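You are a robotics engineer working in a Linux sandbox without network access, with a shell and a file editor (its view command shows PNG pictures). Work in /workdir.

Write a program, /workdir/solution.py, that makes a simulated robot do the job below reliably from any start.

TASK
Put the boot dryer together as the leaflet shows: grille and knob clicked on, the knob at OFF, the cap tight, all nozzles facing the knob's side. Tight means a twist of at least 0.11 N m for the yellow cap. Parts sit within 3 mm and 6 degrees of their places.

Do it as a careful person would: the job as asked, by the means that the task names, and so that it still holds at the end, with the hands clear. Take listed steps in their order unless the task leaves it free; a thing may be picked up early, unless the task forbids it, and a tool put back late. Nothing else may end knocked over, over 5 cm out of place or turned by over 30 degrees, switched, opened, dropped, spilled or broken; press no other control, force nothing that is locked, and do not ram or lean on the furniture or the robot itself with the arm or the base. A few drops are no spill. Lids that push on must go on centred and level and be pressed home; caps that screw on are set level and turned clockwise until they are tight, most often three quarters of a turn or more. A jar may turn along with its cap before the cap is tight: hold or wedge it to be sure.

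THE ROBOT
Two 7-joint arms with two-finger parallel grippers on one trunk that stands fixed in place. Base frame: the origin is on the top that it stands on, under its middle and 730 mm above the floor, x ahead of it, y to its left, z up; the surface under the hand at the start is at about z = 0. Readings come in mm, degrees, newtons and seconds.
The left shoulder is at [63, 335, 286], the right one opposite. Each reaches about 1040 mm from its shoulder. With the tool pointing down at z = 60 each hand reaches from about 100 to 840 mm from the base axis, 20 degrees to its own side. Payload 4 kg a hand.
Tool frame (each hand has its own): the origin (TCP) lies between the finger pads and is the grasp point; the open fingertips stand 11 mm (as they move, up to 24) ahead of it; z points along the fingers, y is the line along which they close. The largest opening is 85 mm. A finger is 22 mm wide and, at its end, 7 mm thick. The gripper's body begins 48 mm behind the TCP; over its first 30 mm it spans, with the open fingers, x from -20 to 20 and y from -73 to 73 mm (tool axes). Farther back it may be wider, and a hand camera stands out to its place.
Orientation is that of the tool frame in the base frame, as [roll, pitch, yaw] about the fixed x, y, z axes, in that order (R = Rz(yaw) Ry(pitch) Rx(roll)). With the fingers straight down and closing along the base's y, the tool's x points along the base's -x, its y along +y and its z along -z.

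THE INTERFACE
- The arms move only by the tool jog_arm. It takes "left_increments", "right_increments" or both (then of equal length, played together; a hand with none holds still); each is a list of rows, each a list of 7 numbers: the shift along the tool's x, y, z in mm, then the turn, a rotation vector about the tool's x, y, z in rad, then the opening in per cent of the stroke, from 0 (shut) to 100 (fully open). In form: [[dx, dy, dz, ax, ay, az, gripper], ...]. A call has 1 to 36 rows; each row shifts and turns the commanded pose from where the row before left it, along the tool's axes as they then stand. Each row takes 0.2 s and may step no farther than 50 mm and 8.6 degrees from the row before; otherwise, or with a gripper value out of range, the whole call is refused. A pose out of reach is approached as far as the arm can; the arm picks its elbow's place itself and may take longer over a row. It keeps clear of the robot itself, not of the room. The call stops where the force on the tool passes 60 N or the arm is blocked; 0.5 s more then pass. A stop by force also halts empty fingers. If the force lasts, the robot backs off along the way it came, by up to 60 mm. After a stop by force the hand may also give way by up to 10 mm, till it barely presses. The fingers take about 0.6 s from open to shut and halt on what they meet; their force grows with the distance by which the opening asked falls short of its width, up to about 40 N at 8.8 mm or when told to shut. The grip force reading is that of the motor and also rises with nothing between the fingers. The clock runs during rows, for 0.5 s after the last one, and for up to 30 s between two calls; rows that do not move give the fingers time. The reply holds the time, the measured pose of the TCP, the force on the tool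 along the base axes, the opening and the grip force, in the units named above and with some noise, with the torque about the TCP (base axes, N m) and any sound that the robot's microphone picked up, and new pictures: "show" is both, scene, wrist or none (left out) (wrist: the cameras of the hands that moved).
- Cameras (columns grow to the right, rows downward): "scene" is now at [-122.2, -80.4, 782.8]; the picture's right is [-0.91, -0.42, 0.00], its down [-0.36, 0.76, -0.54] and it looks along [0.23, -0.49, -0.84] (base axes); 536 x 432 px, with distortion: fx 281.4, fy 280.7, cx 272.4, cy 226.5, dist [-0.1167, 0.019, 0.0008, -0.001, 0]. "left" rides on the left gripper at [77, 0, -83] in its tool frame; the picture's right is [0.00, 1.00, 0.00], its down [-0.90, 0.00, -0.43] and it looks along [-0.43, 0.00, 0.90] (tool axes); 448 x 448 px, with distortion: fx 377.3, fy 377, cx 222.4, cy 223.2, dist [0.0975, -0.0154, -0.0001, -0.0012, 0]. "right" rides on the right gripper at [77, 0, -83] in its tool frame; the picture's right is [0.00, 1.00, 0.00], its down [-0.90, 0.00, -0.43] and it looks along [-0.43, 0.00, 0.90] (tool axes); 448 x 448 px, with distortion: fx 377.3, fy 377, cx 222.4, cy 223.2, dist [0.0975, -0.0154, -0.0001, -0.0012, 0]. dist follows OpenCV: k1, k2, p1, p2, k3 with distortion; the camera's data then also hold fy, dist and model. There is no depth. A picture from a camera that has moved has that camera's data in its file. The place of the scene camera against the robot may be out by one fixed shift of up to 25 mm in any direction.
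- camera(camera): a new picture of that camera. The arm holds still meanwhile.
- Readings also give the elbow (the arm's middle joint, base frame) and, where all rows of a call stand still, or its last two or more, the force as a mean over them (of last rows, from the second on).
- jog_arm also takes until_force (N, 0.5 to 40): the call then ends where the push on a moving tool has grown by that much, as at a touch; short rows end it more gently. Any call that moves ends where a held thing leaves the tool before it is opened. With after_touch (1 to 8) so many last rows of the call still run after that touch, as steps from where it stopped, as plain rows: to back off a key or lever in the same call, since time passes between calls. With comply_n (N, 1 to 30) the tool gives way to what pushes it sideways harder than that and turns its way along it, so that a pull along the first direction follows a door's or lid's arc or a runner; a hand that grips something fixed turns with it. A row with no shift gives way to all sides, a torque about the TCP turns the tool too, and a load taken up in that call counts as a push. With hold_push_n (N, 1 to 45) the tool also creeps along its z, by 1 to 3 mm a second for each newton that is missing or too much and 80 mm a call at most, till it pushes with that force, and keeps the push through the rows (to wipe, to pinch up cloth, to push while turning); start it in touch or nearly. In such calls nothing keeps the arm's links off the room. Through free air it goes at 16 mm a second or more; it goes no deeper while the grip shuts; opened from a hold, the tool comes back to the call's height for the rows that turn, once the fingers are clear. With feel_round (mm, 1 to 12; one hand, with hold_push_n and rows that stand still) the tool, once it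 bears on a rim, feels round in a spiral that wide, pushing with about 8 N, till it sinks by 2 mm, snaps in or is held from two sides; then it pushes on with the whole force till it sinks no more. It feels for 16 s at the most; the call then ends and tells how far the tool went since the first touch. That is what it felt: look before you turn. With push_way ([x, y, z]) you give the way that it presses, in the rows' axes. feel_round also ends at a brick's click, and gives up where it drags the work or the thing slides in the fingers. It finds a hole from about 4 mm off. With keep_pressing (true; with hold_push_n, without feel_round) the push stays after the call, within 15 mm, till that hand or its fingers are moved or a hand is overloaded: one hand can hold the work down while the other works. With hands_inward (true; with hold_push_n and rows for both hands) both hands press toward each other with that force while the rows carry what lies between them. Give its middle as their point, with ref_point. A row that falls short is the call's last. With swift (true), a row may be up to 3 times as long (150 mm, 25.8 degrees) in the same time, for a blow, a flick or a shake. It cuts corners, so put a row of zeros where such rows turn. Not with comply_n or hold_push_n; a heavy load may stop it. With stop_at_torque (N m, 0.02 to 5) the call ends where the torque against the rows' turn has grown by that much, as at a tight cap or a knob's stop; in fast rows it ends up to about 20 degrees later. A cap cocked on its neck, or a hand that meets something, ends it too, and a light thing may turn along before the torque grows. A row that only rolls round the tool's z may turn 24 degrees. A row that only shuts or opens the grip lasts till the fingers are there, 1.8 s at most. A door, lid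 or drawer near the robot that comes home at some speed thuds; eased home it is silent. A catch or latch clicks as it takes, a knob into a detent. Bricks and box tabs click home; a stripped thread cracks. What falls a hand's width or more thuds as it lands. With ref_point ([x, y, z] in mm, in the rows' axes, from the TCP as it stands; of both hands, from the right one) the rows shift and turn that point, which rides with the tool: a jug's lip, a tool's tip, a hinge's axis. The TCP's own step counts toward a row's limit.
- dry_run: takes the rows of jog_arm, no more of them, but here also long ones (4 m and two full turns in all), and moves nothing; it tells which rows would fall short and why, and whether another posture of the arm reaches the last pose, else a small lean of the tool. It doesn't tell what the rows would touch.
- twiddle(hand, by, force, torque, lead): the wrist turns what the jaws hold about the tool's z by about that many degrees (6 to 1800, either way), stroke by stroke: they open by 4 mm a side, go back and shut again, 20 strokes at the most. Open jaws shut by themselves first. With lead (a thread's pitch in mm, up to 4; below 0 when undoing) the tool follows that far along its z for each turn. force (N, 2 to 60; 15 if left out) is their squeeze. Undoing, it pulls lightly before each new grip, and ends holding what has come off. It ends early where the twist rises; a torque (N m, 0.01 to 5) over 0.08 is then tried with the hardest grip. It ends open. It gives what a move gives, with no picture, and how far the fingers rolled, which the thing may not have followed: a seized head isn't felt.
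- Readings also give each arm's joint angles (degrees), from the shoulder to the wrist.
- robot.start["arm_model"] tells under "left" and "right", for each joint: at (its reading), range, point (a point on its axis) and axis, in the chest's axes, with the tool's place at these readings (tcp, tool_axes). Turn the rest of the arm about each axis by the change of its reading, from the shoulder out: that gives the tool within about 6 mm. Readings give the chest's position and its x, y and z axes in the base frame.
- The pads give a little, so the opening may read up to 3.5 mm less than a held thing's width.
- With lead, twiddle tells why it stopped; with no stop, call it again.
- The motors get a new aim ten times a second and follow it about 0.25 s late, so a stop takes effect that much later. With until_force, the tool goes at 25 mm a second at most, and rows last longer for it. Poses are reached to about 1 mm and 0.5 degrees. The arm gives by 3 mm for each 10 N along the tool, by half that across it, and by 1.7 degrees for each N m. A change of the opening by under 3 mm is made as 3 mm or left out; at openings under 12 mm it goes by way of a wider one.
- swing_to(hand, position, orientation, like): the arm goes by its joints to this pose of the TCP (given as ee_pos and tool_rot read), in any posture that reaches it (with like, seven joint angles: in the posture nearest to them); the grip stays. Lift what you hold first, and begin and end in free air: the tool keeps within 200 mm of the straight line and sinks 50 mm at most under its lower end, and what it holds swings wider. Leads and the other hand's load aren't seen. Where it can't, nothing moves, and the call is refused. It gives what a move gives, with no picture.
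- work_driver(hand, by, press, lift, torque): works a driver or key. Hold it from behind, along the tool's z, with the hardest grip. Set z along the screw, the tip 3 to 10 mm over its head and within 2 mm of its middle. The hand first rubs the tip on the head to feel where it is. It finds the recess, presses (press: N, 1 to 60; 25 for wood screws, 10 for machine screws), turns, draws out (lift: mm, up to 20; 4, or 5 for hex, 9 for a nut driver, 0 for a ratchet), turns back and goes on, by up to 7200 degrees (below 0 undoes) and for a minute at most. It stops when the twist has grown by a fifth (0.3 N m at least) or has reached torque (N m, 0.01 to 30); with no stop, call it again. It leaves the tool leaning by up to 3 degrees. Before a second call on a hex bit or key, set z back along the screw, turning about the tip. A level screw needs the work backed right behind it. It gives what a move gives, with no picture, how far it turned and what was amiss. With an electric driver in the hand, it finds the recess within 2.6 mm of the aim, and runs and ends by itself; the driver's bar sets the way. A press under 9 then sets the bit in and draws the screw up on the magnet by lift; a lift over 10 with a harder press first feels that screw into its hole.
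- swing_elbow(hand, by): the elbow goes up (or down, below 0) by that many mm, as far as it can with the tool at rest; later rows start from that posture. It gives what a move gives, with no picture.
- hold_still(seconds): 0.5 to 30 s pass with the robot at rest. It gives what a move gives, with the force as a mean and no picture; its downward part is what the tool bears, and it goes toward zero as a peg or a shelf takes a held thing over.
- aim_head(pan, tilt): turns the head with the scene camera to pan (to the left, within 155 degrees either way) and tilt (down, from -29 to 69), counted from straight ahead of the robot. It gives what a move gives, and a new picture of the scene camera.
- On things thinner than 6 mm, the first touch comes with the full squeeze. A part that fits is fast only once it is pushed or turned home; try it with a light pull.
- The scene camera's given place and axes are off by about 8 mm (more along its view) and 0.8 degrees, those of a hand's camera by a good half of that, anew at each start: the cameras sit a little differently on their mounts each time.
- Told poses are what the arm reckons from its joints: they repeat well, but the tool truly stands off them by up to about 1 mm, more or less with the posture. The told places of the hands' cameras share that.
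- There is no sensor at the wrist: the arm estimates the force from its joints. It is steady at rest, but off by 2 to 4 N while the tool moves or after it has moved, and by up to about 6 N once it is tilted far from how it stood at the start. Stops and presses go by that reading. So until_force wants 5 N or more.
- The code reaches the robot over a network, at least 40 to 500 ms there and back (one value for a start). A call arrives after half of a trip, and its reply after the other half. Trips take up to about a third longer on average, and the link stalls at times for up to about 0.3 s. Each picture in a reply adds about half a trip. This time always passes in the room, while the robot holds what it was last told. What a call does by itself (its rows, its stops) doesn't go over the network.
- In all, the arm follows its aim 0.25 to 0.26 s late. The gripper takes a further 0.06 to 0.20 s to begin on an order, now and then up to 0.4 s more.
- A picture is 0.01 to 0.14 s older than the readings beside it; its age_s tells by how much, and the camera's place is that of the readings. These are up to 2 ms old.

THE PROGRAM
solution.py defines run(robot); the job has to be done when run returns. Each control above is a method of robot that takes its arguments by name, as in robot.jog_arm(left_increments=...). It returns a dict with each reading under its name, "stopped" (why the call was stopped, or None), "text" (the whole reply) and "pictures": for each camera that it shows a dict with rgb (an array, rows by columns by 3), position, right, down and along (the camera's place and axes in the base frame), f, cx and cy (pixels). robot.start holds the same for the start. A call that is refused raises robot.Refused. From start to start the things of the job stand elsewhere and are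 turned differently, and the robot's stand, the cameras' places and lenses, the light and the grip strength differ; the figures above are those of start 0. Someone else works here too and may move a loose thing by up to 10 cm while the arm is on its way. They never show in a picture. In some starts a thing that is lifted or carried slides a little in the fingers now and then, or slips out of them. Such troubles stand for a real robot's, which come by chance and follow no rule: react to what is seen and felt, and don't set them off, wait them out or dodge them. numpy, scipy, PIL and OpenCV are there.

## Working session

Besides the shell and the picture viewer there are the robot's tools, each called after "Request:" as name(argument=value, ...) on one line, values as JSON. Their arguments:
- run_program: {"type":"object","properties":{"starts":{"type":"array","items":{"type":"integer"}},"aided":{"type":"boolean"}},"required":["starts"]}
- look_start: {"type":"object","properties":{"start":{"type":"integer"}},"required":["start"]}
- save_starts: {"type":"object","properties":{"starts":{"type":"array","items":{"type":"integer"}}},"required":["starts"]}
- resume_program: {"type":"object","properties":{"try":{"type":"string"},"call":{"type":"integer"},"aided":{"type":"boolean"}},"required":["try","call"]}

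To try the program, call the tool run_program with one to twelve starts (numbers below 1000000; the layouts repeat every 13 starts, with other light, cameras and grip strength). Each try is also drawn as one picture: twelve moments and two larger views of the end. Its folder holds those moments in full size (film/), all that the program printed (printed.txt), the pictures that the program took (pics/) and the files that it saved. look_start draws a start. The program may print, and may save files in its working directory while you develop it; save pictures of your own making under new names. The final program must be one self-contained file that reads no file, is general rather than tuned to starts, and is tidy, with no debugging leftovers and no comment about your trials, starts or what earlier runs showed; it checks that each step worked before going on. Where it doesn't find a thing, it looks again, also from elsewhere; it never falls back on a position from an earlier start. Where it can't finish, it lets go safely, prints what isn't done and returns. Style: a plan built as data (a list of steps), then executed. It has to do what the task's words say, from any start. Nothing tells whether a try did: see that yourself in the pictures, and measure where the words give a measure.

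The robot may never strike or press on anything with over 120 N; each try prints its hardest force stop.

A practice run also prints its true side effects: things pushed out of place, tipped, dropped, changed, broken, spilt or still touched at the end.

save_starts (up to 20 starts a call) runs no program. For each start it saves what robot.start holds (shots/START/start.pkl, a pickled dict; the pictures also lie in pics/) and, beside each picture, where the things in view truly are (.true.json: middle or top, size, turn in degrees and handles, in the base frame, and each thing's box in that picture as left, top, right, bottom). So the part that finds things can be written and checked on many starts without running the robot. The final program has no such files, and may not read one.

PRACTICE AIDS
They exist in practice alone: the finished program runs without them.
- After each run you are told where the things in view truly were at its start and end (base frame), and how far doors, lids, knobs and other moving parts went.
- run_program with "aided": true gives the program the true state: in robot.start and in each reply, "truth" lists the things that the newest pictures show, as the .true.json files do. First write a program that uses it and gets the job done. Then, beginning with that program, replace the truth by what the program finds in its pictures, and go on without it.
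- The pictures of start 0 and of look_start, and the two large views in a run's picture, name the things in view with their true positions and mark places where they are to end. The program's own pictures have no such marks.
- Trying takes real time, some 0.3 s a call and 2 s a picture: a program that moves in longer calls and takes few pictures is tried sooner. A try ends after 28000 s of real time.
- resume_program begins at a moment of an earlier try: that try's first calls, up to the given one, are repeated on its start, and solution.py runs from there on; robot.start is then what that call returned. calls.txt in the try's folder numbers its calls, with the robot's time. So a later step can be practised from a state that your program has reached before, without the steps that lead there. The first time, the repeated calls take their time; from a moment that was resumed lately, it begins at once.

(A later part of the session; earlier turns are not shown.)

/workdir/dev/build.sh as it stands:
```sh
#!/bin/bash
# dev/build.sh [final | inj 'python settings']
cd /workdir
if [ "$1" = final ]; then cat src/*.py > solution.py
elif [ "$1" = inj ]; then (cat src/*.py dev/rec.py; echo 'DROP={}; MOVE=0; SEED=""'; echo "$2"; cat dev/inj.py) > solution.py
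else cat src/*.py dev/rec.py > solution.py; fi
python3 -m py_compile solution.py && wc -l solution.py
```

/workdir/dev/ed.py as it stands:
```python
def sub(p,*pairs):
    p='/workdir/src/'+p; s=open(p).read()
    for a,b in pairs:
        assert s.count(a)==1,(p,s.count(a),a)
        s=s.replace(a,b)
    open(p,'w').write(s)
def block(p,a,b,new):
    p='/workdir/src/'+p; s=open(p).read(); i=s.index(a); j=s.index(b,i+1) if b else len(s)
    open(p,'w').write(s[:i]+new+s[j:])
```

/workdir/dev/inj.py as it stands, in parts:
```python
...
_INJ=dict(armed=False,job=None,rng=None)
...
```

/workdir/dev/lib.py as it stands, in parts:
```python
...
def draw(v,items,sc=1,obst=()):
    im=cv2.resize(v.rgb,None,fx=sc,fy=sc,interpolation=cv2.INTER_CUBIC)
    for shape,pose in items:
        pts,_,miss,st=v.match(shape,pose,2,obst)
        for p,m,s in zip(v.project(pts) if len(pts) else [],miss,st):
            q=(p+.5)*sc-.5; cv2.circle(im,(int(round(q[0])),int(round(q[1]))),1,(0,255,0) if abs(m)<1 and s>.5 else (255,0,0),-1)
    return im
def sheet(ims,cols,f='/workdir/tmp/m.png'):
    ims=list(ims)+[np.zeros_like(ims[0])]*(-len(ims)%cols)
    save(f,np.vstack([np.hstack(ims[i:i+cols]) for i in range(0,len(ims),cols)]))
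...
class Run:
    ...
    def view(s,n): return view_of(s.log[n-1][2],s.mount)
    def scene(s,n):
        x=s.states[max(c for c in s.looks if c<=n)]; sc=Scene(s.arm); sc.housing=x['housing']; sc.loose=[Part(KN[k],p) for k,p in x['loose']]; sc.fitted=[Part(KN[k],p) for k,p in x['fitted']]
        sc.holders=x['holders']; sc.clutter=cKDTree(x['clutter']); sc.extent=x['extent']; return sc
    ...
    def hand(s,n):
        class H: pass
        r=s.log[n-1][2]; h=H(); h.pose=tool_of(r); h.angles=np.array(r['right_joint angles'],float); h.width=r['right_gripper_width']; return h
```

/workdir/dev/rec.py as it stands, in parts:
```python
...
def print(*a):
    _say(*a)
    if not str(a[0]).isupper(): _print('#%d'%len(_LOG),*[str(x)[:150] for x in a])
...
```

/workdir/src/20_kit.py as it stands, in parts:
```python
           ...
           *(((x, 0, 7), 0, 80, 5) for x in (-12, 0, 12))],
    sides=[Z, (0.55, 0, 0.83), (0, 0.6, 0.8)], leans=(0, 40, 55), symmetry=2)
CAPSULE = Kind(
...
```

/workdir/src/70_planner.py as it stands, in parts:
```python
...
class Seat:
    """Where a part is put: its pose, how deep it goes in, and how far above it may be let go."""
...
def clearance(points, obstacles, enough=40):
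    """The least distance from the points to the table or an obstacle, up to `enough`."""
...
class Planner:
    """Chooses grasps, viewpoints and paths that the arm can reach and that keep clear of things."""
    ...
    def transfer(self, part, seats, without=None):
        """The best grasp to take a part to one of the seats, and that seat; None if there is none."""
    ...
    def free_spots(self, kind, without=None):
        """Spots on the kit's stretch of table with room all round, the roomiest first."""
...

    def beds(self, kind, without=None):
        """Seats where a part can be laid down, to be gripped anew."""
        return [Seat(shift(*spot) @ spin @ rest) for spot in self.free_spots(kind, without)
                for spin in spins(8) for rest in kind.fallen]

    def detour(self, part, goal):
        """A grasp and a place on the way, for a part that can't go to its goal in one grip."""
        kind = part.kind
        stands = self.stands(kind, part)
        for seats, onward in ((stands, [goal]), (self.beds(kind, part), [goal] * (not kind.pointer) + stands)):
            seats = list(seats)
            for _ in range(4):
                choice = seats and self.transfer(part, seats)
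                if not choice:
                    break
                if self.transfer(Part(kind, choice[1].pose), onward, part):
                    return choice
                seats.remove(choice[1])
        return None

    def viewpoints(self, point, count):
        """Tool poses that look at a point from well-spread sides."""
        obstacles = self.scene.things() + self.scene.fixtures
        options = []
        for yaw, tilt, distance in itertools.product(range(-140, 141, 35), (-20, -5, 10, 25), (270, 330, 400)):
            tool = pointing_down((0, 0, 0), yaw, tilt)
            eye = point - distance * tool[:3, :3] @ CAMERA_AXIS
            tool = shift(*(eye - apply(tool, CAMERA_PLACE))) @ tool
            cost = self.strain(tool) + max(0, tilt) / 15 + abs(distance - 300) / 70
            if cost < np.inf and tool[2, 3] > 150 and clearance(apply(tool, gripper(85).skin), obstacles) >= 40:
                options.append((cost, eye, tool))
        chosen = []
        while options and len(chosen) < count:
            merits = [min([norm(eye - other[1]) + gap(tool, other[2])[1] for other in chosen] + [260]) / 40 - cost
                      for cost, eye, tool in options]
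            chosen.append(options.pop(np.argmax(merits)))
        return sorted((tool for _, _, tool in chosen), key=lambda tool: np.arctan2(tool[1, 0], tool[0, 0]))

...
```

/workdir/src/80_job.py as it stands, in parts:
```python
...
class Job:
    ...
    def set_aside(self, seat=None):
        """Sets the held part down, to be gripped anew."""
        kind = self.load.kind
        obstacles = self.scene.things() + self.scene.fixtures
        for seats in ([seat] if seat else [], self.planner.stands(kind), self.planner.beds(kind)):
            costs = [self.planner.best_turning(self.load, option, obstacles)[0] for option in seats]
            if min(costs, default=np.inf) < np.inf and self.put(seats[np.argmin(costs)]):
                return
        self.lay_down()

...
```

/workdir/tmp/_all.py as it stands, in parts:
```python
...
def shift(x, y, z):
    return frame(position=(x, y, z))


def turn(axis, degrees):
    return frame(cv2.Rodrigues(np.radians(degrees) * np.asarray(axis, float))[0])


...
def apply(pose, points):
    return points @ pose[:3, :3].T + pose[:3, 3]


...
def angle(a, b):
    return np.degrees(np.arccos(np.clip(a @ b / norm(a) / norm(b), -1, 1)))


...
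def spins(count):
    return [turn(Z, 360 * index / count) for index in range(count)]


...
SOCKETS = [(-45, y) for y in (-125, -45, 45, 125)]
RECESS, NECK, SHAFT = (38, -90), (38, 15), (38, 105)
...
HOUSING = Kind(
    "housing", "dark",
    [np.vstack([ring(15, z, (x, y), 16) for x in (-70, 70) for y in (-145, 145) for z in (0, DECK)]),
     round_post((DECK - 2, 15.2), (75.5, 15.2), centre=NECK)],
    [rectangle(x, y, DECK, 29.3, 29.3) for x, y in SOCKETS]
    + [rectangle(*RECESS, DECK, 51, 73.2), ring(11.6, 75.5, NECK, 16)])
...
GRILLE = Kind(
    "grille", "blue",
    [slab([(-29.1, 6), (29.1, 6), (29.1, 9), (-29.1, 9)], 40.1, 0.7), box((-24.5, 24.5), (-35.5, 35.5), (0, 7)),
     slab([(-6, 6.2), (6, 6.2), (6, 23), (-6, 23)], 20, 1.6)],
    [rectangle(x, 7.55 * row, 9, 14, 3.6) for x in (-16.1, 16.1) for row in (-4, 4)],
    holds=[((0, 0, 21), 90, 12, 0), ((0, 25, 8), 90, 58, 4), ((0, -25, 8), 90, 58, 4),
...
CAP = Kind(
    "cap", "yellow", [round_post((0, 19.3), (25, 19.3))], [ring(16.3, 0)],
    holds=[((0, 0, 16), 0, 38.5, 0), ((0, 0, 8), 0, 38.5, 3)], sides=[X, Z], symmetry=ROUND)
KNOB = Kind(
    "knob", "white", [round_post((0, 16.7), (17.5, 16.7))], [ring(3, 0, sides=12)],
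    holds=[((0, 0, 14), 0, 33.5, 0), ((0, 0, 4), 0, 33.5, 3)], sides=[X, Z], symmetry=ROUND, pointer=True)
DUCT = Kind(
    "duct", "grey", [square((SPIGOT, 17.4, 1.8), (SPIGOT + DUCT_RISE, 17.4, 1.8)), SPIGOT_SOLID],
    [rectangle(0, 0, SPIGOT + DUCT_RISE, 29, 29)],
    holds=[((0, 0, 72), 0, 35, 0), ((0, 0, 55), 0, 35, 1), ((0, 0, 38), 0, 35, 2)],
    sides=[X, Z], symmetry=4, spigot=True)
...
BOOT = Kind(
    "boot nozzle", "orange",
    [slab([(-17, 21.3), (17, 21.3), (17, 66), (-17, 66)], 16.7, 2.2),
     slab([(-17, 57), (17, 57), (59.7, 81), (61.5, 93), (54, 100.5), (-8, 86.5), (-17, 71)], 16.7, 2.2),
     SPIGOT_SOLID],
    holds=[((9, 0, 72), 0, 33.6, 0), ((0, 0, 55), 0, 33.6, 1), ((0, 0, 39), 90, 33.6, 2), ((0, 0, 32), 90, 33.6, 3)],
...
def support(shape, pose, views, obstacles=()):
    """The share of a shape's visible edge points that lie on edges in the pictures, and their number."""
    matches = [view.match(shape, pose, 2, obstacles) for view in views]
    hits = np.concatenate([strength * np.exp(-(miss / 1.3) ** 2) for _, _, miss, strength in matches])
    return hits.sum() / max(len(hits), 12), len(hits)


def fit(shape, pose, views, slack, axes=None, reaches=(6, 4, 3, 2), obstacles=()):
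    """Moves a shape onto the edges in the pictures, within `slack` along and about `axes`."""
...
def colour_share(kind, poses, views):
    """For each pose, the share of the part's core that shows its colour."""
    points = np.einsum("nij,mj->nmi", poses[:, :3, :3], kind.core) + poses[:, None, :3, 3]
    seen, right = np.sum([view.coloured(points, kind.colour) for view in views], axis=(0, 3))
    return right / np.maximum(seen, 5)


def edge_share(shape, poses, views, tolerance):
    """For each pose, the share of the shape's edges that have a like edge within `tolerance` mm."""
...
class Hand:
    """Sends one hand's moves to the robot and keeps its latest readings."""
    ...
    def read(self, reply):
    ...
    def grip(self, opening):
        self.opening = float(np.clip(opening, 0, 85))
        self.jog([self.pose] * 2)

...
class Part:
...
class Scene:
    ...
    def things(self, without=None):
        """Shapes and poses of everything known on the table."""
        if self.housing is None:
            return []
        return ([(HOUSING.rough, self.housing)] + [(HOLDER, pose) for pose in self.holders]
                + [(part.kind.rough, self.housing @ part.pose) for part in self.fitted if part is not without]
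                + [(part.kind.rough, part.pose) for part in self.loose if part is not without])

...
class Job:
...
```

```bash
cd /workdir && cat > tmp/e.py <<'EOF'
exec(open('/workdir/dev/ed.py').read())
block('70_planner.py','    def beds(self','    def viewpoints','''    def beds(self, kind, without=None):
        """For each way in which a part can lie, the seats where it can be laid down, to be gripped anew."""
        spots = self.free_spots(kind, without)
        return [[Seat(shift(*spot) @ spin @ rest) for spot in spots for spin in spins(8)] for rest in kind.fallen]

    def detour(self, part, goal):
        """A grasp and a place on the way, for a part that can't go to its goal in one grip."""
        kind = part.kind
        stands = self.stands(kind, part)
        onward = stands if kind.pointer else [goal] + stands
        for seats, targets in [(list(stands), [goal])] + [(beds, onward) for beds in self.beds(kind, part)]:
            for _ in range(3):
                choice = seats and self.transfer(part, seats)
                if not choice:
                    break
                if self.transfer(Part(kind, choice[1].pose), targets, part):
                    return choice
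                seats.remove(choice[1])
        return None

''')
sub('80_job.py',("for seats in ([seat] if seat else [], self.planner.stands(kind), self.planner.beds(kind)):","for seats in ([seat] if seat else [], self.planner.stands(kind), *self.planner.beds(kind)):"))
EOF
python3 tmp/e.py && cat > tmp/t3.py <<'EOF'
exec(open('/workdir/dev/lib.py').read())
import time
def plan(R,S,part,place):
    P=Planner(R.arm,S); goal=Seat(S.housing@shift(*place),10,3,True); t=time.time(); o=''
    for i in range(4):
        c=None if part.kind.pointer and not part.standing else P.transfer(part,[goal]); c=c or P.detour(part,goal)
        if not c: o+=' none'; break
        o+=' [%.0f>%.0f %s]'%(angle((part.pose@c[0].pose)[:3,2],-Z),angle((c[1].pose@c[0].pose)[:3,2],-Z),'goal' if c[1] is goal else round(angle(c[1].pose[:3,2],Z)))
        if c[1] is goal: break
        part.pose=c[1].pose
    return o+' %.0fs'%(time.time()-t)
a=int(sys.argv[1]); rng=np.random.default_rng(a); R=Run('020_start3%d'%(1+a))
for K,place,nfit,ks in ((CAP,(*NECK,71.5),3,(1,)),(KNOB,(*SHAFT,66),4,(1,)),(DUCT,(*SOCKETS[0],45),8,(1,)),(GRILLE,(*RECESS,59),1,(0,1,2)),(BOOT,(*SOCKETS[3],185),14,(4,))):
    n=[c for c in R.looks if len(R.states[c]['fitted'])==nfit and R.states[c]['load']][0]
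    for k in ks:
        rest=K.fallen[k]
        for trial in range(2):
            S=R.scene(n)
            while True:
                pose=shift(rng.uniform(200,430),rng.uniform(-850,-200),0)@turn(Z,rng.uniform(0,360))@rest
                if clearance(apply(pose,K.rough.skin)+Z*20,S.things()+S.fixtures)>12: break
            part=Part(K,pose); S.loose.append(part)
            print(K.name,k,pose[:2,3].round(),plan(R,S,part,place),flush=True)
EOF
cat dev/par.sh; timeout 560 dev/par.sh tmp/t3.py
```

```text
#!/bin/bash
# runs a script twice (arg 0 / 1) in parallel
export OMP_NUM_THREADS=1 OPENBLAS_NUM_THREADS=1
python3 $1 0 $2 > /workdir/tmp/o0.txt 2>&1 & sleep 0.7; python3 $1 1 $2 > /workdir/tmp/o1.txt 2>&1; wait; cat /workdir/tmp/o0.txt /workdir/tmp/o1.txt
cap 1 [ 347. -675.]  [30>108 90] [41>50 goal] 9s
cap 1 [ 340. -376.]  [30>62 90] [41>50 goal] 9s
knob 1 [ 415. -320.]  none 17s
knob 1 [ 397. -828.]  none 22s
duct 1 [ 342. -601.]  [40>130 90] [30>60 goal] 3s
duct 1 [ 426. -404.]  [40>90 90] [30>60 goal] 2s
grille 0 [ 358. -597.]  [20>50 150] [40>55 55] [55>0 goal] 8s
grille 0 [ 366. -509.]  [20>10 150] [40>55 55] [55>0 goal] 7s
grille 1 [ 341. -634.]  [10>10 150] [50>45 55] [55>0 goal] 6s
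grille 1 [ 409. -698.]  [50>45 55] [55>0 goal] 1s
grille 2 [ 377. -702.]  none 14s
grille 2 [ 336. -650.]  none 12s
boot nozzle 4 [ 334. -230.]  [51>40 90] [30>60 0] [10>10 goal] 3s
boot nozzle 4 [ 417. -518.]  [42>50 90] [30>60 0] [10>10 goal] 2s
cap 1 [ 318. -232.]  [30>118 90] [41>50 goal] 8s
cap 1 [ 418. -647.]  [30>60 90] [41>50 goal] 8s
knob 1 [ 390. -584.]  [40>50 90] [41>50 0] [0>0 goal] 13s
knob 1 [ 276. -338.]  [40>50 90] [50>40 0] [0>0 goal] 7s
duct 1 [ 421. -379.]  [40>50 90] [30>60 goal] 3s
duct 1 [ 319. -775.]  [60>30 90] [40>50 goal] 2s
grille 0 [ 379. -452.]  [20>50 150] [40>55 55] [56>10 goal] 8s
grille 0 [ 381. -725.]  [0>30 150] [40>55 55] [56>10 goal] 7s
grille 1 [ 404. -281.]  [10>10 150] [40>55 55] [56>10 goal] 8s
grille 1 [ 267. -841.]  [0>0 150] [40>55 55] [56>10 goal] 7s
grille 2 [ 428. -753.]  none 11s
grille 2 [ 411. -572.]  none 15s
boot nozzle 4 [ 408. -247.]  [42>50 90] [30>60 0] [10>10 goal] 8s
boot nozzle 4 [ 249. -382.]  [51>40 90] [30>60 0] [10>10 goal] 3s
```

```bash
cd /workdir && cat > tmp/e.py <<'EOF'
exec(open('/workdir/dev/ed.py').read())
sub('20_kit.py',("sides=[Z, (0.55, 0, 0.83), (0, 0.6, 0.8)]","sides=[Z, (0.55, 0, 0.83)]"))
EOF
python3 tmp/e.py
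cat >> dev/inj.py <<'EOF'
# forced rare branches
_carry2=Job.carry_out
_seat_for=Job.seat_for
def _iseat(self,step):
    s=_seat_for(self,step)
    if step.kind is KNOB and step.action is Job.insert and _INJ.get('koff'): s.pose=s.pose@turn(Z,_INJ['koff'])
    return s
Job.seat_for=_iseat
_call=Hand.call
def _icall(self,control,**k):
    global CAP_TURN
    if control=='twiddle' and k['by']<0: CAP_TURN=660
    return _call(self,control,**k)
Hand.call=_icall
def _icarry2(self,step):
    global CAP_TURN
    if _INJ['rng'] is None: _INJ['rng']=_random.Random(str(self.robot.start['pictures']['right']['rgb'][::50,::50].sum())+SEED)
    g=_INJ['rng']
    if step.kind is KNOB and step.action is Job.insert and g.random()<RARE.get('knob',0):
        _INJ['koff']=g.choice([-1,1])*g.uniform(8,50); print('test: knob set off by %.0f'%_INJ['koff'])
    if step.action is Job.click and g.random()<RARE.get('click',0):
        self.hand.sounds=''; print('test: click not heard')
    if step.action is Job.tighten and g.random()<RARE.get('askew',0):
        CAP_TURN=1100; print('test: cap taken for askew')
    return _carry2(self,step)
Job.carry_out=_icarry2
EOF
sed -i 's/DROP={}; MOVE=0; SEED=""/DROP={}; MOVE=0; SEED=""; RARE={}/' dev/build.sh
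dev/build.sh inj 'MOVE=0.22;RARE=dict(knob=1,click=0.6,askew=0.5);SEED="m"'
```

```text
1854 solution.py
```

Request:
run_program(starts=[6,7,8,9,10,11])

```text
start 6: the program ran to its end; ended at 148 s after 49 calls; force stops 1, the hardest at 64 N; side effects: boots base is still touched; boots filter is still touched; picture: runs/023_start6/film.png
truly, at the start (base frame, mm): fan housing middle [196.0, -613.0, 38.0], turned 95.0 degrees; air duct middle [186.0, -1009.0, 51.0], turned 90.0 degrees; air duct middle [106.0, -1009.0, 51.0], turned 90.0 degrees; air duct middle [185.0, -937.0, 51.0], turned 90.0 degrees; air duct middle [105.0, -937.0, 51.0], turned 90.0 degrees; air duct middle [185.0, -865.0, 51.0], turned 90.0 degrees; air duct middle [105.0, -865.0, 51.0], turned 90.0 degrees; orange boot nozzle middle [194.0, -341.0, 56.0], turned 65.0 degrees; blue shoe nozzle middle [202.0, -269.0, 59.0], turned 65.0 degrees; orange boot nozzle middle [252.0, -218.0, 56.0], turned 65.0 degrees; blue shoe nozzle middle [260.0, -147.0, 59.0], turned 65.0 degrees; white filter middle [306.0, -884.0, 8.0], turned 103.0 degrees; green scent capsule middle [373.0, -353.0, 21.0], turned 66.0 degrees; blue grille middle [402.0, -759.0, 12.0], turned 91.0 degrees; yellow cap middle [359.0, -244.0, 13.0], turned 118.0 degrees; timer knob middle [396.0, -168.0, 9.0], turned 125.0 degrees
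truly, at the end (base frame, mm): fan housing middle [196.0, -613.0, 38.0], turned 95.0 degrees; air duct middle [106.0, -1009.0, 51.0], turned 90.0 degrees; air duct middle [105.0, -937.0, 51.0], turned 90.0 degrees; air duct middle [105.0, -865.0, 51.0], turned 90.0 degrees; orange boot nozzle middle [194.0, -341.0, 56.0], turned 65.0 degrees; blue shoe nozzle middle [202.0, -269.0, 59.0], turned 65.0 degrees; orange boot nozzle middle [252.0, -218.0, 56.0], turned 65.0 degrees; blue shoe nozzle middle [260.0, -147.0, 59.0], turned 65.0 degrees; white filter middle [126.0, -731.0, 73.0], turned 90.0 degrees; green scent capsule middle [373.0, -353.0, 21.0], turned 66.0 degrees; blue grille middle [402.0, -759.0, 12.0], turned 91.0 degrees; yellow cap middle [359.0, -244.0, 13.0], turned 118.0 degrees; timer knob middle [396.0, -168.0, 9.0], turned 125.0 degrees; leaflet middle [-82.0, -766.0, 133.0], turned 100.0 degrees; duct holder middle [145.0, -937.0, 13.0], turned 90.0 degrees; red side board middle [390.0, 70.0, 43.0], turned 90.0 degrees
#26 test: housing belief off by 70
#47 Could not lay the filter in the recess: the housing was lost from sight.
#47 Not done: lay the filter in the recess; set the grille over the filter; click the grille on; put the capsule in the neck; set the cap on the neck; screw the cap
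#49 While clearing the hand: stopped in row 3 (right hand): the force on the tool passed its limit at 64 N (the readings are from after the stop); the commanded pose is now the me
cpu 40 MB 194

start 7: the program ran to its end; ended at 768 s after 283 calls; force stops 0; side effects: none; picture: runs/023_start7/film.png
truly, at the start (base frame, mm): fan housing middle [233.0, -481.0, 38.0], turned 85.0 degrees; air duct middle [285.0, -844.0, 51.0], turned 102.0 degrees; air duct middle [206.0, -861.0, 51.0], turned 102.0 degrees; air duct middle [270.0, -774.0, 51.0], turned 102.0 degrees; air duct middle [192.0, -790.0, 51.0], turned 102.0 degrees; air duct middle [255.0, -703.0, 51.0], turned 102.0 degrees; air duct middle [177.0, -720.0, 51.0], turned 102.0 degrees; orange boot nozzle middle [199.0, -245.0, 56.0], turned 93.0 degrees; blue shoe nozzle middle [172.0, -178.0, 59.0], turned 93.0 degrees; orange boot nozzle middle [192.0, -109.0, 56.0], turned 93.0 degrees; blue shoe nozzle middle [166.0, -42.0, 59.0], turned 93.0 degrees; white filter middle [406.0, -878.0, 8.0], turned 89.0 degrees; green scent capsule middle [381.0, -350.0, 21.0], turned 106.0 degrees; blue grille middle [375.0, -747.0, 12.0], turned 90.0 degrees; yellow cap middle [336.0, -252.0, 13.0], turned 123.0 degrees; timer knob middle [274.0, -31.0, 9.0], turned 163.0 degrees
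truly, at the end (base frame, mm): fan housing middle [234.0, -482.0, 38.0], turned 85.0 degrees; air duct middle [206.0, -861.0, 51.0], turned 102.0 degrees; air duct middle [192.0, -790.0, 51.0], turned 102.0 degrees; air duct middle [255.0, -704.0, 51.0], turned 102.0 degrees; air duct middle [177.0, -720.0, 51.0], turned 102.0 degrees; orange boot nozzle middle [199.0, -245.0, 56.0], turned 93.0 degrees; blue shoe nozzle middle [172.0, -178.0, 59.0], turned 93.0 degrees; orange boot nozzle middle [192.0, -109.0, 56.0], turned 93.0 degrees; blue shoe nozzle middle [166.0, -42.0, 59.0], turned 93.0 degrees; blue grille middle [264.0, -574.0, 71.0], turned 86.0 degrees; yellow cap middle [273.0, -470.0, 78.0], turned -151.0 degrees; timer knob middle [280.0, -380.0, 75.0], turned 86.0 degrees; duct holder middle [231.0, -782.0, 13.0], turned 102.0 degrees; red side board middle [390.0, 170.0, 43.0], turned 90.0 degrees; red side board middle [336.0, 170.0, 43.0], turned 90.0 degrees; leaflet middle [-74.0, -719.0, 133.0], turned 90.0 degrees
#24 test: housing belief off by 99
#46 Trying again to lay the filter in the recess: the housing had moved.
#62 test: grille belief off by 88
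#66 Trying again to set the grille over the filter: the grille was not where it had been seen.
#98 test: click not heard
#156 test: cap taken for askew
#168 Trying again to screw the cap tight: the cap jammed before it was down.
#182 test: knob set off by -46
#246 test: housing belief off by 35
#267 Could not plug a duct onto column 4: the housing was lost from sight.
#267 Not done: plug a duct onto column 4; plug a duct onto column 3; plug a duct onto column 2; plug a duct onto column 1; plug a shoe nozzle onto column 2; plug a s
cpu 60 MB 193

start 8: the program ran to its end; ended at 1650 s after 722 calls; force stops 0; side effects: none; picture: runs/023_start8/film.png
truly, at the start (base frame, mm): fan housing middle [252.0, -486.0, 38.0], turned 92.0 degrees; air duct middle [281.0, -881.0, 51.0], turned 101.0 degrees; air duct middle [202.0, -897.0, 51.0], turned 101.0 degrees; air duct middle [266.0, -811.0, 51.0], turned 101.0 degrees; air duct middle [188.0, -827.0, 51.0], turned 101.0 degrees; air duct middle [252.0, -740.0, 51.0], turned 101.0 degrees; air duct middle [174.0, -756.0, 51.0], turned 101.0 degrees; orange boot nozzle middle [243.0, -204.0, 56.0], turned 102.0 degrees; blue shoe nozzle middle [205.0, -143.0, 59.0], turned 102.0 degrees; orange boot nozzle middle [213.0, -71.0, 56.0], turned 102.0 degrees; blue shoe nozzle middle [176.0, -10.0, 59.0], turned 102.0 degrees; white filter middle [400.0, -874.0, 8.0], turned 93.0 degrees; green scent capsule middle [418.0, -243.0, 21.0], turned 83.0 degrees; blue grille middle [393.0, -713.0, 12.0], turned 88.0 degrees; yellow cap middle [329.0, -144.0, 13.0], turned 77.0 degrees; timer knob middle [361.0, -56.0, 9.0], turned 142.0 degrees
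truly, at the end (base frame, mm): fan housing middle [252.0, -485.0, 38.0], turned 92.0 degrees; air duct middle [202.0, -897.0, 51.0], turned 101.0 degrees; air duct middle [188.0, -827.0, 51.0], turned 101.0 degrees; air duct middle [252.0, -740.0, 51.0], turned 101.0 degrees; air duct middle [174.0, -756.0, 51.0], turned 101.0 degrees; orange boot nozzle middle [243.0, -204.0, 56.0], turned 102.0 degrees; blue shoe nozzle middle [205.0, -143.0, 59.0], turned 102.0 degrees; orange boot nozzle middle [213.0, -71.0, 56.0], turned 102.0 degrees; blue shoe nozzle middle [176.0, -10.0, 59.0], turned 102.0 degrees; blue grille middle [294.0, -574.0, 71.0], turned 92.0 degrees; yellow cap middle [290.0, -469.0, 78.0], turned 20.0 degrees; timer knob middle [220.0, -594.0, 74.0], turned -88.0 degrees; red side board middle [390.0, 170.0, 43.0], turned 90.0 degrees; duct holder middle [227.0, -819.0, 13.0], turned 101.0 degrees; red side board middle [336.0, 170.0, 43.0], turned 90.0 degrees; leaflet middle [-75.0, -696.0, 133.0], turned 84.0 degrees
#52 test: grille belief off by 97
#56 Trying again to set the grille over the filter: the grille was not where it had been seen.
#85 test: housing belief off by 37
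#106 Trying again to put the capsule in the neck: the housing had moved.
#155 test: knob set off by -13
#155 test: housing belief off by 65
#178 Trying again to set the knob on the shaft: the housing had moved.
#229 test: click not heard
#315 Trying again to plug a duct onto column 4: the duct would not go in.
#372 Trying again to plug a duct onto column 4: the duct would not go in.
#429 Trying again to plug a duct onto column 4: the duct would not go in.
#485 Trying again to plug a duct onto column 4: the duct would not go in.
#542 Trying again to plug a duct onto column 4: the duct would not go in.
#599 Trying again to plug a duct onto column 4: the duct would not go in.
#652 Trying again to plug a duct onto column 4: the duct would not go in.
#709 Trying again to plug a duct onto column 4: the duct would not go in.
#709 Could not plug a duct onto column 4: it did not work after several attempts.
#709 Not done: plug a duct onto column 4; plug a duct onto column 3; plug a duct onto column 2; plug a duct onto column 1; plug a shoe nozzle onto column 2; plug a s
cpu 71 MB 194

start 9: the program ran to its end; ended at 764 s after 263 calls; force stops 0; side effects: none; picture: runs/023_start9/film.png
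truly, at the start (base frame, mm): fan housing middle [180.0, -581.0, 38.0], turned 96.0 degrees; air duct middle [219.0, -983.0, 51.0], turned 92.0 degrees; air duct middle [139.0, -985.0, 51.0], turned 92.0 degrees; air duct middle [217.0, -911.0, 51.0], turned 92.0 degrees; air duct middle [137.0, -913.0, 51.0], turned 92.0 degrees; air duct middle [214.0, -839.0, 51.0], turned 92.0 degrees; air duct middle [134.0, -841.0, 51.0], turned 92.0 degrees; orange boot nozzle middle [254.0, -353.0, 56.0], turned 106.0 degrees; blue shoe nozzle middle [214.0, -294.0, 59.0], turned 106.0 degrees; orange boot nozzle middle [217.0, -222.0, 56.0], turned 106.0 degrees; blue shoe nozzle middle [176.0, -163.0, 59.0], turned 106.0 degrees; white filter middle [355.0, -931.0, 8.0], turned 76.0 degrees; green scent capsule middle [379.0, -345.0, 21.0], turned 109.0 degrees; blue grille middle [380.0, -712.0, 12.0], turned 59.0 degrees; yellow cap middle [402.0, -232.0, 13.0], turned 106.0 degrees; timer knob middle [387.0, -149.0, 9.0], turned 161.0 degrees
truly, at the end (base frame, mm): fan housing middle [182.0, -581.0, 38.0], turned 96.0 degrees; air duct middle [219.0, -983.0, 51.0], turned 92.0 degrees; air duct middle [139.0, -985.0, 51.0], turned 92.0 degrees; air duct middle [217.0, -911.0, 51.0], turned 92.0 degrees; air duct middle [137.0, -913.0, 51.0], turned 92.0 degrees; air duct middle [214.0, -838.0, 51.0], turned 91.0 degrees; air duct middle [134.0, -841.0, 51.0], turned 92.0 degrees; orange boot nozzle middle [254.0, -353.0, 56.0], turned 106.0 degrees; blue shoe nozzle middle [214.0, -294.0, 59.0], turned 106.0 degrees; orange boot nozzle middle [217.0, -222.0, 56.0], turned 106.0 degrees; blue shoe nozzle middle [176.0, -163.0, 59.0], turned 106.0 degrees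; blue grille middle [229.0, -666.0, 71.0], turned 96.0 degrees; yellow cap middle [218.0, -562.0, 78.0], turned 172.0 degrees; timer knob middle [208.0, -472.0, 75.0], turned 96.0 degrees; leaflet middle [-87.0, -768.0, 133.0], turned 96.0 degrees; red side board middle [390.0, 70.0, 43.0], turned 90.0 degrees
#75 test: click not heard
#109 test: cap belief off by 62
#111 Trying again to set the cap on the neck: the cap was not where it had been seen.
#145 test: cap taken for askew
#159 Trying again to screw the cap tight: the cap jammed before it was down.
#171 test: knob set off by 24
#198 test: click not heard
#230 test: housing belief off by 83
#251 Could not plug a duct onto column 4: the housing was lost from sight.
#251 Not done: plug a duct onto column 4; plug a duct onto column 3; plug a duct onto column 2; plug a duct onto column 1; plug a shoe nozzle onto column 2; plug a s
cpu 51 MB 193

start 10: the program ran to its end; ended at 233 s after 89 calls; force stops 0; side effects: none; picture: runs/023_start10/film.png
truly, at the start (base frame, mm): fan housing middle [208.0, -573.0, 38.0], turned 104.0 degrees; air duct middle [241.0, -1000.0, 51.0], turned 79.0 degrees; air duct middle [162.0, -986.0, 51.0], turned 79.0 degrees; air duct middle [254.0, -930.0, 51.0], turned 79.0 degrees; air duct middle [176.0, -915.0, 51.0], turned 79.0 degrees; air duct middle [267.0, -859.0, 51.0], turned 79.0 degrees; air duct middle [189.0, -844.0, 51.0], turned 79.0 degrees; orange boot nozzle middle [279.0, -326.0, 56.0], turned 97.0 degrees; blue shoe nozzle middle [249.0, -261.0, 59.0], turned 97.0 degrees; orange boot nozzle middle [264.0, -191.0, 56.0], turned 97.0 degrees; blue shoe nozzle middle [233.0, -126.0, 59.0], turned 97.0 degrees; white filter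 middle [389.0, -988.0, 8.0], turned 85.0 degrees; green scent capsule middle [413.0, -427.0, 21.0], turned 126.0 degrees; yellow cap middle [381.0, -321.0, 13.0], turned 72.0 degrees; timer knob middle [345.0, -124.0, 9.0], turned 144.0 degrees; red side board middle [390.0, 70.0, 43.0], turned 90.0 degrees
truly, at the end (base frame, mm): fan housing middle [208.0, -573.0, 38.0], turned 104.0 degrees; air duct middle [162.0, -986.0, 51.0], turned 79.0 degrees; air duct middle [176.0, -915.0, 51.0], turned 79.0 degrees; air duct middle [189.0, -844.0, 51.0], turned 79.0 degrees; orange boot nozzle middle [279.0, -326.0, 56.0], turned 97.0 degrees; blue shoe nozzle middle [249.0, -261.0, 59.0], turned 97.0 degrees; orange boot nozzle middle [264.0, -191.0, 56.0], turned 97.0 degrees; blue shoe nozzle middle [233.0, -126.0, 59.0], turned 97.0 degrees; white filter middle [266.0, -652.0, 51.0], turned -75.0 degrees; green scent capsule middle [413.0, -427.0, 21.0], turned 126.0 degrees; yellow cap middle [381.0, -321.0, 13.0], turned 72.0 degrees; timer knob middle [345.0, -124.0, 9.0], turned 144.0 degrees; red side board middle [390.0, 70.0, 43.0], turned 90.0 degrees; red side board middle [336.0, 70.0, 43.0], turned 90.0 degrees; divider middle [282.0, 70.0, 43.0], turned 90.0 degrees
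#50 test: housing belief off by 46
#73 Could not set the grille over the filter: the housing was lost from sight.
#73 Not done: set the grille over the filter; click the grille on; put the capsule in the neck; set the cap on the neck; screw the cap tight; set the knob on the sh
cpu 41 MB 191

start 11: the program ran to its end; ended at 1314 s after 537 calls; force stops 0; side effects: none; picture: runs/023_start11/film.png
truly, at the start (base frame, mm): fan housing middle [210.0, -481.0, 38.0], turned 92.0 degrees; air duct middle [276.0, -858.0, 51.0], turned 91.0 degrees; air duct middle [196.0, -859.0, 51.0], turned 91.0 degrees; air duct middle [275.0, -786.0, 51.0], turned 91.0 degrees; air duct middle [195.0, -787.0, 51.0], turned 91.0 degrees; air duct middle [274.0, -714.0, 51.0], turned 91.0 degrees; air duct middle [194.0, -715.0, 51.0], turned 91.0 degrees; orange boot nozzle middle [278.0, -247.0, 56.0], turned 103.0 degrees; blue shoe nozzle middle [241.0, -186.0, 59.0], turned 103.0 degrees; orange boot nozzle middle [248.0, -115.0, 56.0], turned 103.0 degrees; blue shoe nozzle middle [211.0, -53.0, 59.0], turned 103.0 degrees; white filter middle [368.0, -771.0, 8.0], turned 89.0 degrees; green scent capsule middle [408.0, -289.0, 21.0], turned 104.0 degrees; blue grille middle [377.0, -645.0, 12.0], turned 86.0 degrees; yellow cap middle [406.0, -172.0, 13.0], turned 114.0 degrees; timer knob middle [340.0, -49.0, 9.0], turned 140.0 degrees
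truly, at the end (base frame, mm): fan housing middle [210.0, -481.0, 38.0], turned 92.0 degrees; air duct middle [170.0, -607.0, 160.0], turned 2.0 degrees; air duct middle [161.0, -357.0, 160.0], turned 91.0 degrees; air duct middle [170.0, -607.0, 90.0], turned 92.0 degrees; air duct middle [164.0, -437.0, 90.0], turned 92.0 degrees; air duct middle [161.0, -357.0, 90.0], turned -178.0 degrees; orange boot nozzle middle [184.0, -356.0, 235.0], turned 91.0 degrees; blue shoe nozzle middle [164.0, -437.0, 168.0], turned 92.0 degrees; green scent capsule middle [248.0, -465.0, 64.0], turned 58.0 degrees; blue grille middle [251.0, -569.0, 71.0], turned 92.0 degrees; yellow cap middle [248.0, -465.0, 78.0], turned 175.0 degrees; timer knob middle [245.0, -375.0, 75.0], turned 92.0 degrees; red side board middle [390.0, 170.0, 43.0], turned 90.0 degrees; red side board middle [336.0, 170.0, 43.0], turned 90.0 degrees; divider middle [282.0, 170.0, 43.0], turned 90.0 degrees; divider middle [228.0, 170.0, 43.0], turned 90.0 degrees
#74 test: grille belief off by 59
#76 Trying again to set the grille over the filter: the grille was not where it had been seen.
#165 test: cap taken for askew
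#177 Trying again to screw the cap tight: the cap jammed before it was down.
#192 test: knob set off by 40
#298 test: duct belief off by 51
#300 Trying again to plug a duct onto column 2: the duct was not where it had been seen.
#351 test: shoe nozzle belief off by 96
#355 Trying again to plug a shoe nozzle onto column 2: the shoe nozzle was not where it had been seen.
#440 test: duct belief off by 57
#442 Trying again to plug a duct onto column 1: the duct was not where it had been seen.
#500 test: boot nozzle belief off by 45
#502 Trying again to plug a boot nozzle onto column 4: the boot nozzle was not where it had been seen.
#536 The boot dryer is put together.
cpu 73 MB 190
```

```bash
cd /workdir; for s in 6 10; do echo == $s; tail -n 22 runs/023_start$s/notes.txt | cut -c1-170; done; echo == 8; grep -n "" runs/023_start8/notes.txt | sed -n '/knob set off/,/plug a duct onto column 4/p' | cut -c1-170 | head -70
```

```text
== 6
#26 t=71    found duct [186.1, -1009.0, 5.3, -0.0, -0.0, 0.8] 0.96
#26 t=71    found duct [185.9, -937.0, 5.8, -0.0, -0.0, 0.2] 0.96
#26 t=71    found duct [185.3, -865.1, 5.6, -0.0, -0.0, 0.4] 0.95
#26 t=71    found duct [106.2, -1009.7, 5.4, -0.0, -0.0, 90.6] 0.95
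#26 t=71    found duct [105.9, -937.6, 5.8, -0.0, -0.0, 0.5] 0.94
#26 t=71    found duct [105.3, -865.6, 5.6, -0.0, -0.0, 90.3] 0.92
#26 t=71    found knob [396.4, -168.2, -0.2, 0.0, 0.0, 35.2] 0.86
#26 t=71    found filter [306.3, -884.0, -0.9, 0.0, 0.0, 12.6] 0.86
#26 t=71 test: housing belief off by 70
#26 t=71 > carry_out lay the filter in the recess
#26 t=71 > pick filter filter
#28 t=102    locate True 0.89 [305.9, -883.8, -1.4, 0.0, 0.0, 12.7] d [0.7 0.1]
#34 t=110    locate True 0.80 [306.0, -882.8, -1.9, -0.0, 0.0, 12.7] d [1.1 0. ]
#36 t=114 > put  
#41 t=120    load filter 0.43->0.68 [0.5, -0.6, 0.3, 1.0, -0.2, -0.2]
#41 t=120 > look_around 
#47 t=136 Could not lay the filter in the recess: the housing was lost from sight.
#47 t=136 Not done: lay the filter in the recess; set the grille over the filter; click the grille on; put the capsule in the neck; set the cap on the neck; screw the cap
#47 t=136 > set_aside
#47 t=136 > put 
#49 t=148 jog_arm z 86.2 row 3: the force on the tool passed its limit at 64 N (the readings are from after the 
#49 t=148 While clearing the hand: stopped in row 3 (right hand): the force on the tool passed its limit at 64 N (the readings are from after the stop); the commanded pos
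== 10
#39 t=137    housing [-0.5, 0.7, 0.1, 0.0, 0.0, -0.0]
#43 t=142    load filter 0.73->0.69 [0.1, -0.3, -0.2, 1.4, -0.1, -0.0]
#43 t=142    housing [-0.2, 0.2, 0.2, 0.0, 0.0, -0.0]
#47 t=149 jog_arm z 88.2 row 9: the force on the tool changed by as much as was asked 
#50 t=153 SEATED filter 0.99 [ 0.3 -0.4 -1.3] 0.8
#50 t=153 test: housing belief off by 46
#50 t=153 > carry_out set the grille over the filter
#50 t=153 > pick grille grille
#50 t=153 > unwind 
#54 t=163    locate True 0.79 [383.1, -849.8, 0.4, 0.0, -0.0, 23.3] d [0.8 0. ]
#60 t=172    locate True 0.83 [382.5, -849.9, 0.6, 0.0, -0.0, 23.3] d [0.6 0. ]
#62 t=175 > put  
#67 t=183    load grille 0.35->0.79 [-0.9, 0.1, 0.1, 0.4, 0.4, 0.1]
#67 t=183 > look_around 
#73 t=200 Could not set the grille over the filter: the housing was lost from sight.
#73 t=200 Not done: set the grille over the filter; click the grille on; put the capsule in the neck; set the cap on the neck; screw the cap tight; set the knob on the sh
#73 t=200 > set_aside
#73 t=200 > put 
#77 t=213    load grille 0.75->0.84 [-0.2, 0.0, -0.4, 0.1, -0.1, 0.0]
#81 t=218    load grille 0.64->0.84 [0.2, 0.2, 0.3, -0.2, -0.1, -0.0]
#85 t=224 jog_arm z 35.2 row 6: the force on the tool changed by as much as was asked 
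#87 t=228 > unwind 
== 8
87:#155 t=390 test: knob set off by -13
88:#155 t=390 test: housing belief off by 65
89:#155 t=390 > carry_out set the knob on the shaft
90:#155 t=390 > pick knob knob
91:#157 t=399    locate True 0.86 [361.3, -55.4, 0.4, -0.0, -0.0, 52.0] d [0.6 0. ]
92:#163 t=406    locate True 0.73 [361.8, -55.5, 0.6, -0.0, 0.0, 51.5] d [0.6 0.5]
93:#165 t=410 > put  
94:#170 t=418    load knob 0.62->0.83 [-0.2, 0.4, -0.4, 1.2, 1.0, -0.0]
95:#170 t=418 > look_around 
96:#172 t=423 > unwind 
97:#178 t=439 Trying again to set the knob on the shaft: the housing had moved.
98:#178 t=439 > put  
99:#178 t=439 > set_aside 
100:#178 t=439 > put 
101:#183 t=454    load knob 0.20->0.70 [0.5, -0.3, 0.9, 19.2, 19.2, -0.0]
102:#185 t=465 jog_arm z 31.8 row 35: the force on the tool changed by as much as was asked 
103:#187 t=468 > search knob
104:#188 t=469 > look_around 
105:#194 t=483    found knob [333.9, -78.1, -1.0, 0.0, 0.0, 44.6] 0.79
106:#194 t=483 > pick knob knob
107:#196 t=488    locate True 0.80 [333.9, -78.0, -0.7, -0.0, 0.0, 44.8] d [0.3 0.2]
108:#202 t=496    locate True 0.68 [333.7, -77.4, 0.4, -0.0, 0.0, 44.9] d [1.3 0.1]
109:#204 t=499 > put  
110:#204 t=499 > unwind 
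111:#211 t=519    load knob 0.16->0.80 [0.7, 2.5, 1.4, 4.5, -2.4, 0.0]
112:#211 t=519    housing [-1.2, -1.1, -0.3, 0.0, -0.0, -0.3]
113:#215 t=524    load knob 0.61->0.80 [0.1, 1.0, 0.5, 0.5, -0.1, 0.0]
114:#215 t=524    housing [0.8, 1.3, -0.0, -0.0, 0.0, 0.2]
115:#219 t=529 jog_arm z 92.5 row 9: the force on the tool changed by as much as was asked 
116:#223 t=551 SEATED knob 0.95 [-1.   3.5  1.5] 0.3
117:#223 t=551 > look_around 
118:#229 t=563 SEATED knob 0.84 [-2.4  2.  -0.8] 1.2
119:#229 t=563 test: click not heard
120:#229 t=563 > carry_out click the knob on
121:#231 t=571 jog_arm z 106.9 row 17: the force on the tool changed by as much as was asked 
122:#234 t=575 jog_arm z 106.8 row 3: the force on the tool changed by as much as was asked 
123:#235 t=576 > carry_out turn the knob to OFF
124:#236 t=577    housing [-0.0, -0.5, 0.0, 0.0, 0.0, 0.6]
125:#236 t=577 KNOB -14.5
126:#236 t=577 > grip_in_place knob  
127:#238 t=582    housing [-0.0, 0.4, -0.0, -0.0, 0.0, -0.6]
128:#248 t=597    housing [-0.1, -0.4, -0.0, 0.0, 0.0, -0.0]
129:#248 t=597 KNOB 0.9
130:#248 t=597 > carry_out plug a duct onto column 4
```

```bash
cd /workdir && for s in 7 9 11; do echo == $s; grep -E "test:|KNOB|twiddle|Trying" runs/023_start$s/notes.txt | cut -c1-150; done; tail -n 14 runs/023_start7/notes.txt | cut -c1-170;  tail -n 14 runs/023_start9/notes.txt | cut -c1-170
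```

```text
== 7
#24 t=60 test: housing belief off by 99
#46 t=131 Trying again to lay the filter in the recess: the housing had moved.
#62 t=162 test: grille belief off by 88
#66 t=171 Trying again to set the grille over the filter: the grille was not where it had been seen.
#98 t=234 test: click not heard
#156 t=348 test: cap taken for askew
#165 t=418 twiddle z 96.9 the twist at the wrist rose to the torque asked for 
#166 t=479 twiddle z 108.9 it has come off its thread and is still held 
#168 t=483 Trying again to screw the cap tight: the cap jammed before it was down.
#179 t=564 twiddle z 95.9 the twist at the wrist rose to the torque asked for 
#182 t=568 test: knob set off by -46
#211 t=623 KNOB -46.8
#224 t=649 KNOB -18.6
#234 t=668 KNOB -3.1
#246 t=689 KNOB 0.3
#246 t=689 test: housing belief off by 35
== 9
#75 t=212 test: click not heard
#109 t=275 test: cap belief off by 62
#111 t=280 Trying again to set the cap on the neck: the cap was not where it had been seen.
#145 t=352 test: cap taken for askew
#156 t=428 twiddle z 96.6 the twist at the wrist rose to the torque asked for 
#157 t=490 twiddle z 108.9 it has come off its thread and is still held 
#159 t=494 Trying again to screw the cap tight: the cap jammed before it was down.
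#168 t=569 twiddle z 96.5 the twist at the wrist rose to the torque asked for 
#171 t=574 test: knob set off by 24
#198 t=628 test: click not heard
#207 t=647 KNOB 24.2
#218 t=668 KNOB 5.7
#230 t=690 KNOB 0.2
#230 t=690 test: housing belief off by 83
== 11
#74 t=197 test: grille belief off by 59
#76 t=201 Trying again to set the grille over the filter: the grille was not where it had been seen.
#165 t=379 test: cap taken for askew
#174 t=451 twiddle z 96.1 the twist at the wrist rose to the torque asked for 
#175 t=513 twiddle z 108.1 it has come off its thread and is still held 
#177 t=517 Trying again to screw the cap tight: the cap jammed before it was down.
#189 t=632 twiddle z 97.2 the twist at the wrist rose to the torque asked for 
#192 t=636 test: knob set off by 40
#222 t=710 KNOB 40.1
#233 t=731 KNOB 8.2
#245 t=752 KNOB 0.1
#298 t=847 test: duct belief off by 51
#300 t=851 Trying again to plug a duct onto column 2: the duct was not where it had been seen.
#351 t=948 test: shoe nozzle belief off by 96
#355 t=958 Trying again to plug a shoe nozzle onto column 2: the shoe nozzle was not where it had been seen.
#440 t=1123 test: duct belief off by 57
#442 t=1129 Trying again to plug a duct onto column 1: the duct was not where it had been seen.
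#500 t=1237 test: boot nozzle belief off by 45
#502 t=1242 Trying again to plug a boot nozzle onto column 4: the boot nozzle was not where it had been seen.
#246 t=689 > pick duct duct
#248 t=694    locate True 0.84 [254.9, -702.9, 6.2, 0.0, -0.0, 11.8] d [0.5 0.1]
#254 t=702    locate True 0.86 [254.8, -702.5, 6.1, -0.0, -0.0, 12.1] d [0.5 0.3]
#256 t=705 > put  
#261 t=714    load duct 0.55->0.82 [0.7, 0.6, -0.2, 0.3, -0.4, 0.0]
#261 t=714 > look_around 
#267 t=733 Could not plug a duct onto column 4: the housing was lost from sight.
#267 t=733 Not done: plug a duct onto column 4; plug a duct onto column 3; plug a duct onto column 2; plug a duct onto column 1; plug a shoe nozzle onto column 2; plug a 
#267 t=733 > set_aside
#267 t=733 > put 
#272 t=749    load duct 0.44->0.82 [-0.2, 0.6, 0.2, 0.1, -0.0, -0.1]
#276 t=754    load duct 0.88->0.89 [0.0, -0.0, -0.1, -0.1, -0.0, -0.0]
#279 t=760 jog_arm z 91.2 row 16: the force on the tool changed by as much as was asked 
#281 t=763 > unwind 
#230 t=690 > pick duct duct
#232 t=695    locate True 0.91 [214.5, -837.7, 4.8, -0.0, -0.0, 91.9] d [0.9 0.3]
#238 t=704    locate True 0.90 [214.3, -838.3, 5.6, -0.0, -0.0, 92.0] d [1.  0.1]
#240 t=707 > put  
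#245 t=717    load duct 0.68->0.86 [0.4, -0.3, 0.7, 0.3, -0.1, 0.0]
#245 t=717 > look_around 
#251 t=733 Could not plug a duct onto column 4: the housing was lost from sight.
#251 t=733 Not done: plug a duct onto column 4; plug a duct onto column 3; plug a duct onto column 2; plug a duct onto column 1; plug a shoe nozzle onto column 2; plug a 
#251 t=733 > set_aside
#251 t=733 > put 
#253 t=744    load duct 0.76->0.81 [0.0, -0.1, -0.4, -0.1, 0.1, -0.1]
#255 t=747    load duct 0.85->0.85 [0.0, 0.0, 0.1, -0.1, -0.0, 0.1]
#259 t=755 jog_arm z 88.7 row 15: the force on the tool changed by as much as was asked 
#261 t=758 > unwind 
```

```bash
cd /workdir && cat > tmp/h.py <<'EOF'
exec(open('/workdir/dev/lib.py').read())
cases=[('023_start6',41,47,26),('023_start10',67,73,50),('023_start7',261,267,246),('023_start9',245,251,230),('023_start8',170,178,155),('023_start8',98,106,85),('023_start7',38,46,24)]
ims=[]
for d,a,b,c in cases:
    R=Run(d); true=R.scene(c).housing; calls=[n for n in R.looks if a<n<=b]; V=[R.view(n) for n in calls]
    print(d,calls,'colour %.2f'%colour_share(HOUSING,true[None],V)[0],'edge %.2f'%edge_share(HOUSING.rough,true[None],V,10)[0],'support',np.round(support(HOUSING.shape,true,V),2),'flipped',np.round(support(HOUSING.shape,fit(HOUSING.shape,true@turn(Z,180),V,(15,15,10,0,0,6),reaches=(10,8,6,4,3)),V),2))
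    ims+=[draw(v,[(HOUSING.shape,true)],0.7) for v in V[:3]]
sheet(ims[:15],6)
EOF
python3 tmp/h.py
```

```text
023_start6 [43, 45, 47] colour 0.43 edge 0.56 support [   0.39 1120.  ] flipped [   0.34 1080.  ]
023_start10 [69, 71, 73] colour 0.41 edge 0.71 support [   0.43 1078.  ] flipped [   0.39 1087.  ]
023_start7 [263, 265, 267] colour 0.27 edge 0.65 support [   0.32 1026.  ] flipped [   0.38 1002.  ]
023_start9 [247, 249, 251] colour 0.39 edge 0.74 support [   0.47 1079.  ] flipped [   0.4 1037. ]
023_start8 [172, 176, 178] colour 0.45 edge 0.79 support [  0.58 997.  ] flipped [  0.42 996.  ]
023_start8 [100, 102, 104, 106] colour 0.73 edge 0.94 support [   0.64 1273.  ] flipped [   0.42 1286.  ]
023_start7 [40, 42, 44, 46] colour 0.65 edge 0.69 support [   0.32 1191.  ] flipped [   0.33 1151.  ]
```

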